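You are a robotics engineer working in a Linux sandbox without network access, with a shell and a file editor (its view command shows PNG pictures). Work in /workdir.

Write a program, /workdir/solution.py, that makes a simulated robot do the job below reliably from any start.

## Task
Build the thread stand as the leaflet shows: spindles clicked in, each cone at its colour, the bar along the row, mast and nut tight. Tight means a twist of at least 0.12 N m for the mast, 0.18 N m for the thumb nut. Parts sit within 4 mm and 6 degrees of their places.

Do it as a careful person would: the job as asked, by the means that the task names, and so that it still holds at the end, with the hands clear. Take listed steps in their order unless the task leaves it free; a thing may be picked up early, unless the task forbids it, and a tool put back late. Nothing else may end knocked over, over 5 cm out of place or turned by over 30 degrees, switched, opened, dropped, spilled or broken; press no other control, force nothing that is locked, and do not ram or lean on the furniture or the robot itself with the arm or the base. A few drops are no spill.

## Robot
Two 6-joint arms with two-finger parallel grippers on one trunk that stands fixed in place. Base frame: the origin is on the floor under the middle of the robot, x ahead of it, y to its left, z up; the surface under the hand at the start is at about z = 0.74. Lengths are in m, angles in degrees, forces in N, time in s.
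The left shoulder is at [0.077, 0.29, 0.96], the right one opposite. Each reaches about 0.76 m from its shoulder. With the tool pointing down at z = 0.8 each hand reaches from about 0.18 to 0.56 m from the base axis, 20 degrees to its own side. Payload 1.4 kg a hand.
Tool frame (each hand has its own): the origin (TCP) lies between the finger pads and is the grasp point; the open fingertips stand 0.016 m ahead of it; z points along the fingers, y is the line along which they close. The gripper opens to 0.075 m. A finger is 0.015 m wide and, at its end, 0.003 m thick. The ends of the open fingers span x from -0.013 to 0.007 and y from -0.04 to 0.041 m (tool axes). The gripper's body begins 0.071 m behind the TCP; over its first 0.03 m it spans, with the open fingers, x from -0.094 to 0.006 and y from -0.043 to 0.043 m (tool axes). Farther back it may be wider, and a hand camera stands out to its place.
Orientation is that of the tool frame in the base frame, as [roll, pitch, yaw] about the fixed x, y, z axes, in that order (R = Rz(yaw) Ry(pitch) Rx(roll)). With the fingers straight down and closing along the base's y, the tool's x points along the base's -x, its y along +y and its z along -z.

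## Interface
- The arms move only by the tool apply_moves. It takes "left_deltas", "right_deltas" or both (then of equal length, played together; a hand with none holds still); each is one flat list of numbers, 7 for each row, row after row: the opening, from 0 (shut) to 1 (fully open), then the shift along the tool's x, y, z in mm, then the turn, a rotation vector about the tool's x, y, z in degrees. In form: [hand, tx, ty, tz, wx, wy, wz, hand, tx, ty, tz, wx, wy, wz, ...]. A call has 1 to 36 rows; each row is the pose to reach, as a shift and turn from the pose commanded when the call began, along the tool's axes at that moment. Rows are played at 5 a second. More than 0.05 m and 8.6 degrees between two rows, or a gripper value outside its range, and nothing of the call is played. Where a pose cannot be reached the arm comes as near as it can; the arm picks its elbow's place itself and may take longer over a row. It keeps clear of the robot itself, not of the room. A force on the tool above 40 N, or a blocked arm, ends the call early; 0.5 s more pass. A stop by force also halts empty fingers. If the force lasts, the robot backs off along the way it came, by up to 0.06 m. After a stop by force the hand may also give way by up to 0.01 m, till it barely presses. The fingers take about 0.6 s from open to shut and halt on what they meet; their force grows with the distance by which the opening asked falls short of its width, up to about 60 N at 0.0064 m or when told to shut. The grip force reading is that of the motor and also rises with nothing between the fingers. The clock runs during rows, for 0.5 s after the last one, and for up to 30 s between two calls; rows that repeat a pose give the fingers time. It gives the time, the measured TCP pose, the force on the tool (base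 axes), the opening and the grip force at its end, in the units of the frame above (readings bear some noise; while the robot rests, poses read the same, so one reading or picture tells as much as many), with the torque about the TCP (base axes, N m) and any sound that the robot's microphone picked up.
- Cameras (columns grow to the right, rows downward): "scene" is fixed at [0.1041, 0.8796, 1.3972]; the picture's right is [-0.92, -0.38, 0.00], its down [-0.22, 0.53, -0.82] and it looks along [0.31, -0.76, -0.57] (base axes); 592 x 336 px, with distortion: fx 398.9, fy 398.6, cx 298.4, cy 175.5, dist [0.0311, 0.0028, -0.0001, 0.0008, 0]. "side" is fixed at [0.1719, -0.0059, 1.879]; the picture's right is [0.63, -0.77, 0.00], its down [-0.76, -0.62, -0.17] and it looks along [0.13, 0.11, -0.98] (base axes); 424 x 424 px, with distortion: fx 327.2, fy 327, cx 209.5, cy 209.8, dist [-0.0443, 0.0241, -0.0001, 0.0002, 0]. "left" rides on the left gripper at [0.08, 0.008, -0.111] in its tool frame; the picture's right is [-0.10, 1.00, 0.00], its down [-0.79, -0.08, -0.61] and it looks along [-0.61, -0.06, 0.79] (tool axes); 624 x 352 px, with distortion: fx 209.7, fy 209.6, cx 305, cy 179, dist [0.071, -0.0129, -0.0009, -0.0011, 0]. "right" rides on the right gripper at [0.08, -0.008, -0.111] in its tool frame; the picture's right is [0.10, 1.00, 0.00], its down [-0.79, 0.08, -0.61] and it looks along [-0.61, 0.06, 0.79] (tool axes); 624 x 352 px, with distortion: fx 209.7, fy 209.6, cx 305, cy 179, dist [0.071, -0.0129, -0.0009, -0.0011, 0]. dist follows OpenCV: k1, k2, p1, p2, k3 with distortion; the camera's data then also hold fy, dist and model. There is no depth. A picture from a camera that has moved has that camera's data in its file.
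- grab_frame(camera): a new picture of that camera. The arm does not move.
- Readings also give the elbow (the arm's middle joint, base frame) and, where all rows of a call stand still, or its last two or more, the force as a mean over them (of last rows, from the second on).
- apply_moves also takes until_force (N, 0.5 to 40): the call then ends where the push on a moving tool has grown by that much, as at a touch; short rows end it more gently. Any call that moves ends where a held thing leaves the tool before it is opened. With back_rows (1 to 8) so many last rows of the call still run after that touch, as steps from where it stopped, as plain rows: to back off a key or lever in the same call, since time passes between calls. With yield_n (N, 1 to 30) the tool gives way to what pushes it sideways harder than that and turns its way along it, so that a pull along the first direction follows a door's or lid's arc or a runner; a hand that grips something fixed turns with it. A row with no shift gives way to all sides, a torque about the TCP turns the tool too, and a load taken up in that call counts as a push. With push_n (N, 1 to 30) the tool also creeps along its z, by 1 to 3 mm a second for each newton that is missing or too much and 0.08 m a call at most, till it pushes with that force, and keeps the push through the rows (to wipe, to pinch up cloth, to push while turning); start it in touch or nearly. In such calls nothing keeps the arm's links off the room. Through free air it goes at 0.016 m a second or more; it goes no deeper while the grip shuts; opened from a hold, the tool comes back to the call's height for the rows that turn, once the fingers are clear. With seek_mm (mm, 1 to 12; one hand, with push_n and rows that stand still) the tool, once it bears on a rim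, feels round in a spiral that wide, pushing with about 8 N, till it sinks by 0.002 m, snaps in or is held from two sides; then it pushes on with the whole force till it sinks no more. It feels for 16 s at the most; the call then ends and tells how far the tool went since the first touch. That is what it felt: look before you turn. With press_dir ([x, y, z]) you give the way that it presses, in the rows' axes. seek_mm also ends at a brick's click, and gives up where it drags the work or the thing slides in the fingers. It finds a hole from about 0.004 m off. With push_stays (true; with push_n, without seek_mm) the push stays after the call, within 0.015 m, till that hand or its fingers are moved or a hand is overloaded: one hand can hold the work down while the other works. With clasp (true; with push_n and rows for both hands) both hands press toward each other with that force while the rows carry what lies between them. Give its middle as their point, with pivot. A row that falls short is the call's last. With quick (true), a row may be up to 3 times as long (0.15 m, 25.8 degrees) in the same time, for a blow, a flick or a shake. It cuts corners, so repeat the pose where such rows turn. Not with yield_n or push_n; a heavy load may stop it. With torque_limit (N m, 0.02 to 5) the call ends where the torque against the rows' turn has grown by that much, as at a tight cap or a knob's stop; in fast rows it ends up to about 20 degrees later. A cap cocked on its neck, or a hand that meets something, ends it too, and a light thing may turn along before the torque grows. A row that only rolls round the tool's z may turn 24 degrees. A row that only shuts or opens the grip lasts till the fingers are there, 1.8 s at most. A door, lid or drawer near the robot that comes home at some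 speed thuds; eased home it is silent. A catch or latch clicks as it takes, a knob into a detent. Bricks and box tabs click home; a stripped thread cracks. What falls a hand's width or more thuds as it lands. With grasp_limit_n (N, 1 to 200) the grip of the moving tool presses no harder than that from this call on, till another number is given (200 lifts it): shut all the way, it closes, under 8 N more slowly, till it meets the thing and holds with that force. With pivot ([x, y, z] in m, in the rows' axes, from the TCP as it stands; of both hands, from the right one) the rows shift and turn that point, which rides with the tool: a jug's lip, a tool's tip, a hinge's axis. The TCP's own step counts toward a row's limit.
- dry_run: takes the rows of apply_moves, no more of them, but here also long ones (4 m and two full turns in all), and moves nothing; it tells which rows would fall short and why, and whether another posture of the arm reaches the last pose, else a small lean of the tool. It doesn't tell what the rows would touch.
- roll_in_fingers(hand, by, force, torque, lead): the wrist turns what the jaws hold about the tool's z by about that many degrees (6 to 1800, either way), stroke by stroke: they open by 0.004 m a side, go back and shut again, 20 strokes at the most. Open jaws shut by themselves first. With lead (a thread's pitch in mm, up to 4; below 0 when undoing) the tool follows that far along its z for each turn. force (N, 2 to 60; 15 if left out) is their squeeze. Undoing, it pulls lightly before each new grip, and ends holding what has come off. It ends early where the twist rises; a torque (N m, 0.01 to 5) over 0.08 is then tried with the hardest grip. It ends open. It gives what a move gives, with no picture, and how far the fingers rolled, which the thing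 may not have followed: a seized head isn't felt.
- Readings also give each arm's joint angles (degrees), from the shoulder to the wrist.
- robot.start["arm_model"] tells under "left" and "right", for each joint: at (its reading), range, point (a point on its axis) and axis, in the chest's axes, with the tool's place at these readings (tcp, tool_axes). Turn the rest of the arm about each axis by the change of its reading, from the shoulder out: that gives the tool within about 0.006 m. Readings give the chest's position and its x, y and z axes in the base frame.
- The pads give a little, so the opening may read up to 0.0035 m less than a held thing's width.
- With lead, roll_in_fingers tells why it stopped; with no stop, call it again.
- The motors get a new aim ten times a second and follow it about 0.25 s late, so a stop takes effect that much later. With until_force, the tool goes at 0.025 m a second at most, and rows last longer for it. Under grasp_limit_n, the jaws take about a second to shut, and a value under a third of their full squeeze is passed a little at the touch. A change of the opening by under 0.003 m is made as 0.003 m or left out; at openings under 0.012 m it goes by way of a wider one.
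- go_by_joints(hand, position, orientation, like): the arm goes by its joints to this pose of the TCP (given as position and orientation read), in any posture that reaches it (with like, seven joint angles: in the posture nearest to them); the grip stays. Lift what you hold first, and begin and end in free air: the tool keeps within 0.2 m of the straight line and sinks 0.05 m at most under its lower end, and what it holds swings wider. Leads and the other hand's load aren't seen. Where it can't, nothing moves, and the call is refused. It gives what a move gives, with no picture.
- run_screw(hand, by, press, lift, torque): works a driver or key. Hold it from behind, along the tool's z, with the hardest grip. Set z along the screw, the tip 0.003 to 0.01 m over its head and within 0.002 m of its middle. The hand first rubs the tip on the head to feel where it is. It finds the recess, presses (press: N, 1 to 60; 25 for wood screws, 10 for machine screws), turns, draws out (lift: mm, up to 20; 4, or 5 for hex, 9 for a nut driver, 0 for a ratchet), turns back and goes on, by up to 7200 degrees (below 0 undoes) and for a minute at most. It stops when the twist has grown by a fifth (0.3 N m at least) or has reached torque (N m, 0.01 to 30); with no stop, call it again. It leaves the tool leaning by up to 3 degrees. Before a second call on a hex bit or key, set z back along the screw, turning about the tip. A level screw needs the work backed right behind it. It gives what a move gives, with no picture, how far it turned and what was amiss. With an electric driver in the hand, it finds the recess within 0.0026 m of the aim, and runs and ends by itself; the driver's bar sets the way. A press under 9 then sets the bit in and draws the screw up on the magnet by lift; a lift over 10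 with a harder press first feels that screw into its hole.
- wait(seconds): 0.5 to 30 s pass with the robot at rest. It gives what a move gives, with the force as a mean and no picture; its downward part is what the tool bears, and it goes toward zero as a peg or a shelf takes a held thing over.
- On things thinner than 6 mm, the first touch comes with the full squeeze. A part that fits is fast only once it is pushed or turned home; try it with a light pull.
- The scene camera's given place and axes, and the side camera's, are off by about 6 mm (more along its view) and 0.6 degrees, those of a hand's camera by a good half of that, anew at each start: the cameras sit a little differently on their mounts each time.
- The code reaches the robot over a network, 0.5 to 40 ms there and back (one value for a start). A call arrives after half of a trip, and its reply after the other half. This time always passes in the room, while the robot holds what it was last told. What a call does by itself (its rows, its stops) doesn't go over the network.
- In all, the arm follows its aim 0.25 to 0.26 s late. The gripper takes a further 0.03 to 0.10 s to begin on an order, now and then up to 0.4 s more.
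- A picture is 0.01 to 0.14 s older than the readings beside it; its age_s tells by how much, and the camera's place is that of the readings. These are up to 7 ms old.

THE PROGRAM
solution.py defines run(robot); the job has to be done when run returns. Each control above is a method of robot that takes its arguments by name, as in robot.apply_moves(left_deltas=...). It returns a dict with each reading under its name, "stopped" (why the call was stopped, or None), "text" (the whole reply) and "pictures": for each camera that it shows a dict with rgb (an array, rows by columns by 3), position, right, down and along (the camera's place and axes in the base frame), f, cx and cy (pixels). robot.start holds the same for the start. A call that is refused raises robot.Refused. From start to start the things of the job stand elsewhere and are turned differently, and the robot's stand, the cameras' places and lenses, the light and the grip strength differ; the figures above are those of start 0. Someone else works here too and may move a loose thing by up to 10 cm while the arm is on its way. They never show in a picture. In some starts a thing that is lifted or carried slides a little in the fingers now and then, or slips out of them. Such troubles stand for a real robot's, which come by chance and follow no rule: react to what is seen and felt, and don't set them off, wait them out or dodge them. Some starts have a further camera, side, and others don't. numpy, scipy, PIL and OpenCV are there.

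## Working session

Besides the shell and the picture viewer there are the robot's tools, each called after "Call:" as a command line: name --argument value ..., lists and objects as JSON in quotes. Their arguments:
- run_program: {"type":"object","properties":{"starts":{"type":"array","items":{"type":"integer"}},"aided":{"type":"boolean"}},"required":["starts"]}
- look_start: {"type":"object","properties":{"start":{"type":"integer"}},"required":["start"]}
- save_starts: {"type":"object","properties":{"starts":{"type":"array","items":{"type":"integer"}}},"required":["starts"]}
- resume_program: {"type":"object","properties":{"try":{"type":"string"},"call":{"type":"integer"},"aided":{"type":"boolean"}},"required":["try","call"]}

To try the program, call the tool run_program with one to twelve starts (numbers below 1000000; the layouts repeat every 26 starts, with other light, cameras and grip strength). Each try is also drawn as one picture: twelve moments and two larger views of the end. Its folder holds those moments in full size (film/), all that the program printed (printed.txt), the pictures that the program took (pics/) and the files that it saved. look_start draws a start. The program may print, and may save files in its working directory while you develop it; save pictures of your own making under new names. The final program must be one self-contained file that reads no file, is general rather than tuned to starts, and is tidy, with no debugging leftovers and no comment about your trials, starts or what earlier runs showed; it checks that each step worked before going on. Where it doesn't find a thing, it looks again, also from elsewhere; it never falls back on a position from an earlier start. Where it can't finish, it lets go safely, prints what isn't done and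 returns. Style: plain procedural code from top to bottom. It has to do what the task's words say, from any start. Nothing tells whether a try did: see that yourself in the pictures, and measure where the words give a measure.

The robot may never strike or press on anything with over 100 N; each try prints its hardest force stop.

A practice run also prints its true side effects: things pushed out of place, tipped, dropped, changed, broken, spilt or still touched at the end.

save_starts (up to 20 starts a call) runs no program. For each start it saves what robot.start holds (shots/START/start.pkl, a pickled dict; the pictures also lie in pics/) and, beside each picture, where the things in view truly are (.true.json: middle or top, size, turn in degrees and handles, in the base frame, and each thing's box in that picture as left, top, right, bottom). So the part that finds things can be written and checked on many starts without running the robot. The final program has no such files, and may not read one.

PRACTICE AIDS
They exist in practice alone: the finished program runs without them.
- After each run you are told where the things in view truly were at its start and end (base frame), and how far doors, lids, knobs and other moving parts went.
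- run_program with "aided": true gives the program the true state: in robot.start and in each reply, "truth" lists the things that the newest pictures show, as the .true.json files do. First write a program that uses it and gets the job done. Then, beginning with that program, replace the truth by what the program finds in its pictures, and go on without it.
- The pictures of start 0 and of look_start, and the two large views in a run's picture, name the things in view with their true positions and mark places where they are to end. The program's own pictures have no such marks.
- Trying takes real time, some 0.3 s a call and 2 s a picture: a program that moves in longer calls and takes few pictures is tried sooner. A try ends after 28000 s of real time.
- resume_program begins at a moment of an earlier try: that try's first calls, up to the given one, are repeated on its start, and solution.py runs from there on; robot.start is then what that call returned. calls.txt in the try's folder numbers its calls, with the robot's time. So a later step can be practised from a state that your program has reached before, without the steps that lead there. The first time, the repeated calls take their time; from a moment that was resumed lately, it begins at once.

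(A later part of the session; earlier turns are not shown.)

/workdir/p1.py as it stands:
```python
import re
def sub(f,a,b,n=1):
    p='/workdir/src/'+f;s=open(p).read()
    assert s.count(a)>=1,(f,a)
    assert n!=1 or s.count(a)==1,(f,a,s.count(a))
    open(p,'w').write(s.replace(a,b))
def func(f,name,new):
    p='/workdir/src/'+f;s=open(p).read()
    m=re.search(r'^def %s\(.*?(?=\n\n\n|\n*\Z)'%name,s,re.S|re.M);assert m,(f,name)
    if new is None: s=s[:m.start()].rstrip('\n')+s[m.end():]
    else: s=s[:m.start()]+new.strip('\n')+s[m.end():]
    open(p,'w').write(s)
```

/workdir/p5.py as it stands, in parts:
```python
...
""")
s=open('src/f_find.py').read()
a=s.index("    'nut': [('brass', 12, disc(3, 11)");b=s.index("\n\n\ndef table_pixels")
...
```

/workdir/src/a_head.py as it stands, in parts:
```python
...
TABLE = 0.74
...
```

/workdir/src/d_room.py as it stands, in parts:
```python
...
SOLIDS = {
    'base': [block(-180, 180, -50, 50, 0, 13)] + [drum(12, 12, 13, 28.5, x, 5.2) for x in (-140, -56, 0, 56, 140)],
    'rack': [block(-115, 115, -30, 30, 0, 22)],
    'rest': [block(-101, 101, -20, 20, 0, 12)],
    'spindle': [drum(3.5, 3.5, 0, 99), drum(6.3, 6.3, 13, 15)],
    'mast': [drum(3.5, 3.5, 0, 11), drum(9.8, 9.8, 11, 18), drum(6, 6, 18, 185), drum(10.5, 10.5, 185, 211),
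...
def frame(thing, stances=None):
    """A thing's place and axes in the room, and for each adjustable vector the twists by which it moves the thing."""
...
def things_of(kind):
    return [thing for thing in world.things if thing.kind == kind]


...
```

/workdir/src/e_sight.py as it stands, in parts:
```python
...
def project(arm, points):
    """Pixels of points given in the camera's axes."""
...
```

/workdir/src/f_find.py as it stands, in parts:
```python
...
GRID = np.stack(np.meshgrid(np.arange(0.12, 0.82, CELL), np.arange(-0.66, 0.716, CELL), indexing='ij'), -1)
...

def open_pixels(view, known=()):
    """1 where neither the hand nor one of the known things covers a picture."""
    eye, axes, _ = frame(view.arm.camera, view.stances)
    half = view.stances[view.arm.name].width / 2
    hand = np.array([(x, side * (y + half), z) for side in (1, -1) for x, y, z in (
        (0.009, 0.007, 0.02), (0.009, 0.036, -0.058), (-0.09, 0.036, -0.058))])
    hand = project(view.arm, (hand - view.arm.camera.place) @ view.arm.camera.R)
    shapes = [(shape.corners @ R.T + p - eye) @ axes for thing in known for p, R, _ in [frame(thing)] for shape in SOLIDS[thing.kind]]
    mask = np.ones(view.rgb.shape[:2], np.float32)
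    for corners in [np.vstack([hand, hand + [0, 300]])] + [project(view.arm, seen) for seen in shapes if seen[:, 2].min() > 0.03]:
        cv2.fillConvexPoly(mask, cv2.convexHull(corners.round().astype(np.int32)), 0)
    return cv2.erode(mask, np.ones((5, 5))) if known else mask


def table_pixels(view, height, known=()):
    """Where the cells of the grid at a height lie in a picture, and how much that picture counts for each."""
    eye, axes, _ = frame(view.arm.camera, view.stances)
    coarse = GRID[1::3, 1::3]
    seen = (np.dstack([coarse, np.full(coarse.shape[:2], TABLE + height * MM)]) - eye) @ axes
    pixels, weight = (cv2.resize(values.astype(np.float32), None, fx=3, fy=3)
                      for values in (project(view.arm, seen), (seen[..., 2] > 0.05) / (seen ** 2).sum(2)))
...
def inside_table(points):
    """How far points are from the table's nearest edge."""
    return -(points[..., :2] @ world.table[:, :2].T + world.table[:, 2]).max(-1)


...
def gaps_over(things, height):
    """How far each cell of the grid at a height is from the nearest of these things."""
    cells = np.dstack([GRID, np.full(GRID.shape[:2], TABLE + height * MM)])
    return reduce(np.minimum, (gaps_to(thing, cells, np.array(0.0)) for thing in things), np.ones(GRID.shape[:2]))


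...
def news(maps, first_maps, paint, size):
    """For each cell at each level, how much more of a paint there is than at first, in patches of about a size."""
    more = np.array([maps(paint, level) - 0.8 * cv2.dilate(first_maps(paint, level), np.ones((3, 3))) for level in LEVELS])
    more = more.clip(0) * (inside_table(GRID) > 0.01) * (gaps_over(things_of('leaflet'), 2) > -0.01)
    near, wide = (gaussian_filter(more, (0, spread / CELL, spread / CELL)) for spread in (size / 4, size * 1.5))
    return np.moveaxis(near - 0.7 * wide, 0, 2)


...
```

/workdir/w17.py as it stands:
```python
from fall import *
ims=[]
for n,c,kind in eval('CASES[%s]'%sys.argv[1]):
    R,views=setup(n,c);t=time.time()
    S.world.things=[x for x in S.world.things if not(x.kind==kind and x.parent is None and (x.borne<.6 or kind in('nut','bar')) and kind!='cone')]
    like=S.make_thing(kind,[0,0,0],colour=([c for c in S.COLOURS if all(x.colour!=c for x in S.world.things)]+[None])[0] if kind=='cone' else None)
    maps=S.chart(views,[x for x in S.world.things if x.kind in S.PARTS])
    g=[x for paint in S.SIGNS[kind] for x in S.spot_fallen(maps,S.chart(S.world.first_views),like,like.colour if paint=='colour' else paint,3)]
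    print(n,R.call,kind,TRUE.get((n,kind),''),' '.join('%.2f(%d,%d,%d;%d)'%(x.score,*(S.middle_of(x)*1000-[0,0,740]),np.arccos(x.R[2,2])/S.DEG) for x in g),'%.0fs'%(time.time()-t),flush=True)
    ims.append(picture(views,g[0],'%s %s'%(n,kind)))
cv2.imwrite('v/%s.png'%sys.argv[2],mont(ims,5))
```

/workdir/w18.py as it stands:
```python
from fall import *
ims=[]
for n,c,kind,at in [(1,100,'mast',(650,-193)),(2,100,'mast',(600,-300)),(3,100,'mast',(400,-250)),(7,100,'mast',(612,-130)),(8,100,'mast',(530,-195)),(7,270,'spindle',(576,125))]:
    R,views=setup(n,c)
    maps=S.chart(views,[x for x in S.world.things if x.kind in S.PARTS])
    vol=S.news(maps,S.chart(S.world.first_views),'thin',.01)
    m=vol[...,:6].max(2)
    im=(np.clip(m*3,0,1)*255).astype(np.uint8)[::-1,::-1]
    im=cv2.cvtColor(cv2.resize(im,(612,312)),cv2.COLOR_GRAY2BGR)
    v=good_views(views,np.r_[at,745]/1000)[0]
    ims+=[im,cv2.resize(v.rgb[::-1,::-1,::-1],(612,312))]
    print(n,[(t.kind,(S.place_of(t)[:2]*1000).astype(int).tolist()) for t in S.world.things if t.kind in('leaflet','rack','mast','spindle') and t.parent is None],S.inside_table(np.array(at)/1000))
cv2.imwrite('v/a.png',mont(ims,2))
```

View /workdir/v/a.png

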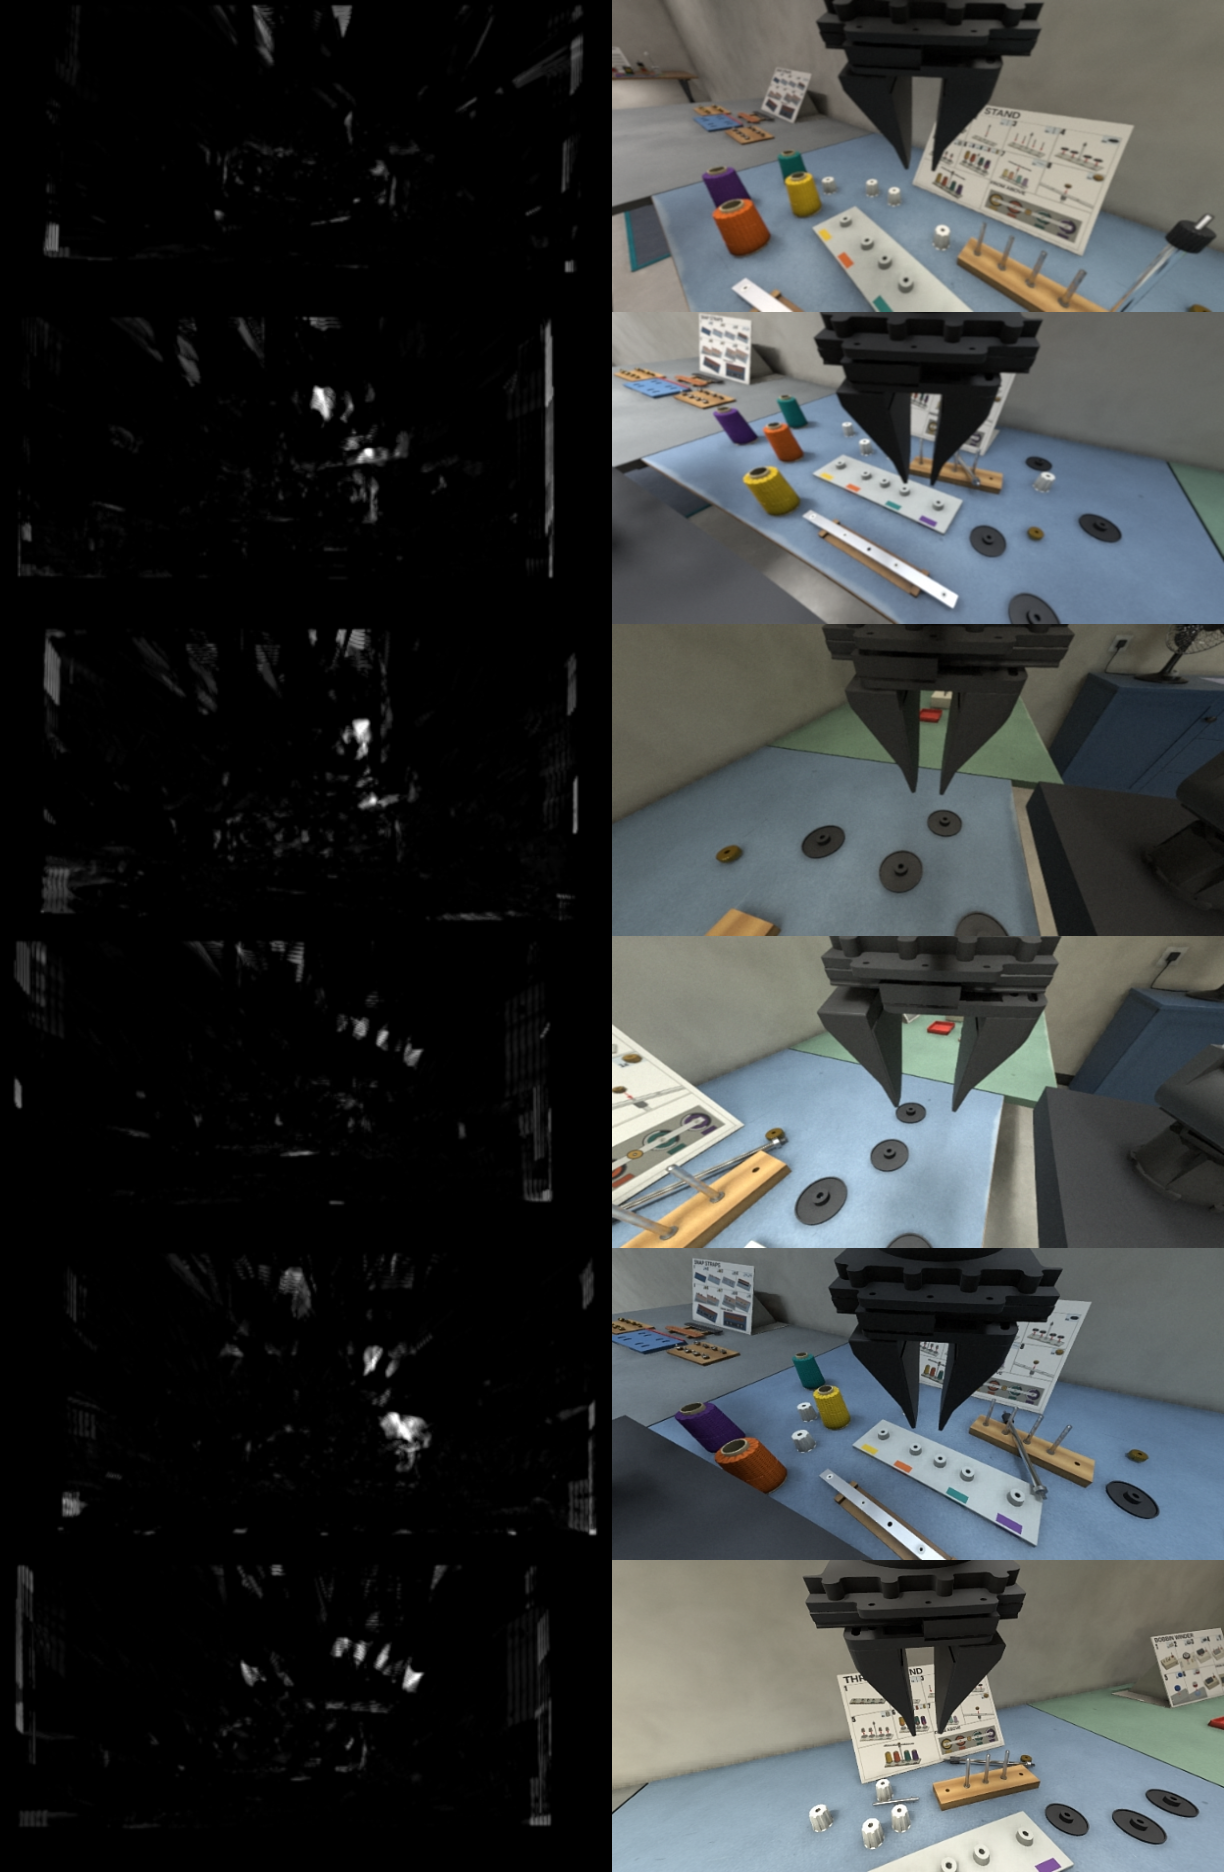

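```bash
cd /workdir; for d in runs/0[2-4]*; do f=$d/log.txt; [ -f $f ] || continue; if ! grep -q "DROP" $f; then awk -v d=$(basename $d) '/TAKE/{k=$4; n++} /ASSEMBLE|SET DOWN|TIGHTEN|  held|  way|DIPPED|lowered|at hover/{st=$3" "$4} /!!.*left the tool/{print d, k, "after:", st, $1} END{print "#", n}' $f; fi; done > /tmp/s.txt; grep -v '^#' /tmp/s.txt | cut -c1-70; grep '^#' /tmp/s.txt | awk '{s+=$2; c++} END{print s, "takes in", c, "runs"}'
```

```text
043_start1 adapter after: ASSEMBLE adapter 628
043_start16 nut after: at hover 1403
046_start1 cone after: at hover 742
046_start1 nut after: way [-0.48 1034
046_start13 nut after: at hover 1276
046_start13 nut after: at hover 1284
046_start13 nut after: at hover 1291
046_start13 nut after: at hover 1321
046_start13 nut after: at hover 1330
046_start13 nut after: at hover 1337
046_start13 nut after: at hover 1344
046_start13 nut after: at hover 1357
046_start13 nut after: at hover 1364
046_start13 nut after: at hover 1427
046_start13 nut after: at hover 1440
046_start13 nut after: at hover 1447
046_start13 nut after: at hover 1454
046_start13 nut after: at hover 1461
046_start14 nut after: at hover 1290
046_start15 dish after: at hover 483
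046_start15 cone after: at hover 955
046_start15 bar after: ASSEMBLE bar 1136
046_start19 spindle after: ASSEMBLE spindle 356
046_start2 adapter after: way [ 833
046_start21 cone after: ASSEMBLE cone 950
048_start45 cone after: ASSEMBLE cone 882
048_start50 cone after: at hover 894
428 takes in 39 runs
```

```bash
cd /workdir; export OMP_NUM_THREADS=1 OPENBLAS_NUM_THREADS=1; cat > /tmp/e.py <<'EOF'
from p1 import *
func('f_find.py','open_pixels','''
def open_pixels(view, known=()):
    """1 where the hand does not cover a picture; with known things, only where it shows the table and none of them."""
    eye, axes, _ = frame(view.arm.camera, view.stances)
    half = view.stances[view.arm.name].width / 2
    hand = np.array([(x, side * (y + half), z) for side in (1, -1) for x, y, z in (
        (0.009, 0.007, 0.02), (0.009, 0.036, -0.058), (-0.09, 0.036, -0.058))])
    hand = project(view.arm, (hand - view.arm.camera.place) @ view.arm.camera.R)
    shapes = [(shape.corners @ R.T + p - eye) @ axes for thing in known for p, R, _ in [frame(thing)] for shape in SOLIDS[thing.kind]]
    mask = np.ones(view.rgb.shape[:2], np.float32)
    if known:
        rays = np.dstack([(np.indices(mask.shape)[::-1].transpose(1, 2, 0) - view.arm.centre) / view.arm.focal, mask])
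        rays = cv2.undistortPoints(rays[::8, ::8, :2].reshape(-1, 1, 2), np.eye(3), view.arm.dist)[:, 0]
        rays = np.c_[rays, np.ones(len(rays))] @ axes.T
        ground = eye + rays * (TABLE - eye[2]) / np.minimum(rays[:, 2:], -0.01)
        mask = cv2.resize(np.float32(inside_table(ground) > 0.02).reshape(mask[::8, ::8].shape), mask.shape[::-1]).round()
    for corners in [np.vstack([hand, hand + [0, 300]])] + [project(view.arm, seen) for seen in shapes if seen[:, 2].min() > 0.03]:
        cv2.fillConvexPoly(mask, cv2.convexHull(corners.round().astype(np.int32)), 0)
    return cv2.erode(mask, np.ones((5, 5))) if known else mask
''')
sub('f_find.py',"    more = more.clip(0) * (inside_table(GRID) > 0.01) * (gaps_over(things_of('leaflet'), 2) > -0.01)\n    near, wide = (gaussian_filter(more, (0,","    near, wide = (gaussian_filter(more.clip(0), (0,")
EOF
PYTHONPATH=. python3 /tmp/e.py
sed -i "s/if x.kind in S.PARTS\])/if x.kind in S.PARTS or x.kind=='leaflet'])/" w17.py w18.py
(python3 w17.py :12 a > /tmp/a.txt 2>&1 &  python3 w17.py 12:24 b > /tmp/b.txt 2>&1; wait); cat /tmp/a.txt /tmp/b.txt
```

```text
0 114 mast (455, 48) 0.37(448,42,10;93) 0.16(419,30,86;55) 0.04(630,502,49;107) 4s
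1 100 mast (650, -193) 0.08(308,38,70;66) 0.04(431,205,82;129) 0.04(450,-212,70;64) 4s
2 110 mast  0.05(481,-112,41;81) 0.05(561,-5,62;122) 0.04(460,-148,71;67) 4s
3 117 mast  0.04(486,-114,7;87) 0.05(518,-40,81;52) 0.03(266,508,49;64) 4s
5 110 mast (461, -305) 0.27(464,-308,3;89) 0.06(399,-332,62;110) 0.07(344,8,89;123) 4s
6 109 mast (478, -87) 0.27(472,-89,3;89) 0.10(447,-76,40;95) 0.04(452,-259,75;119) 4s
7 111 mast (612, -130) 0.04(326,175,75;115) 0.02(598,-135,9;89) 0.02(388,-15,58;112) 4s
8 108 mast (530, -195) 0.06(370,-218,56;59) 0.05(394,-145,62;56) 0.03(664,475,64;66) 4s
9 105 mast (428, -280) 0.28(425,-280,3;90) 0.10(416,-258,24;95) 0.06(408,-193,77;62) 4s
10 105 mast (530, -340) 0.17(476,-256,56;119) 0.08(486,-323,14;95) 0.08(650,466,61;111) 4s
12 112 mast (378, -175) 0.16(368,-176,19;96) 0.06(379,-109,72;49) 0.05(463,-308,72;130) 4s
0 290 spindle (515, 110) 0.32(452,19,3;89) 0.31(433,118,25;65) 0.19(514,111,3;90) 4s
2 319 spindle (492, -46) 0.31(491,-48,3;89) 0.15(601,-15,24;62) 0.15(459,-36,62;33) 4s
3 296 spindle  0.28(451,4,3;89) 0.20(563,-95,18;69) 0.12(414,-128,46;45) 4s
4 320 spindle  0.21(613,-145,28;123) 0.15(420,71,65;26) 0.14(426,123,41;29) 4s
5 393 spindle (344, -163) 0.43(342,-160,3;89) 0.16(309,-166,68;20) 0.11(311,-133,68;18) 4s
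6 310 spindle  0.28(502,-29,3;90) 0.28(438,-141,10;90) 0.20(431,-104,63;17) 4s
7 274 spindle (576, 125) 0.11(540,-204,28;56) 0.10(595,-142,33;130) 0.09(590,-55,45;124) 4s
8 334 spindle (355, 3) 0.23(360,-6,15;73) 0.22(406,-202,27;57) 0.16(413,-173,39;38) 4s
10 307 spindle (473, -39) 0.26(495,-322,3;89) 0.20(461,-39,15;90) 0.17(535,-309,58;29) 4s
12 374 spindle (437, -78) 0.35(434,-77,3;90) 0.14(404,-99,46;61) 0.13(362,-235,62;28) 4s
049_start0 112 spindle (478, 0) 0.21(476,-1,45;12) 0.11(306,175,69;13) 0.10(438,19,64;28) 4s
049_start3 122 spindle (437, 246) 0.48(436,244,63;3) 0.18(425,225,64;0) 0.16(453,261,46;0) 4s
049_start4 115 spindle (464, 292) 0.41(461,292,3;89) 0.24(448,266,27;89) 0.13(430,228,60;38) 4s
```

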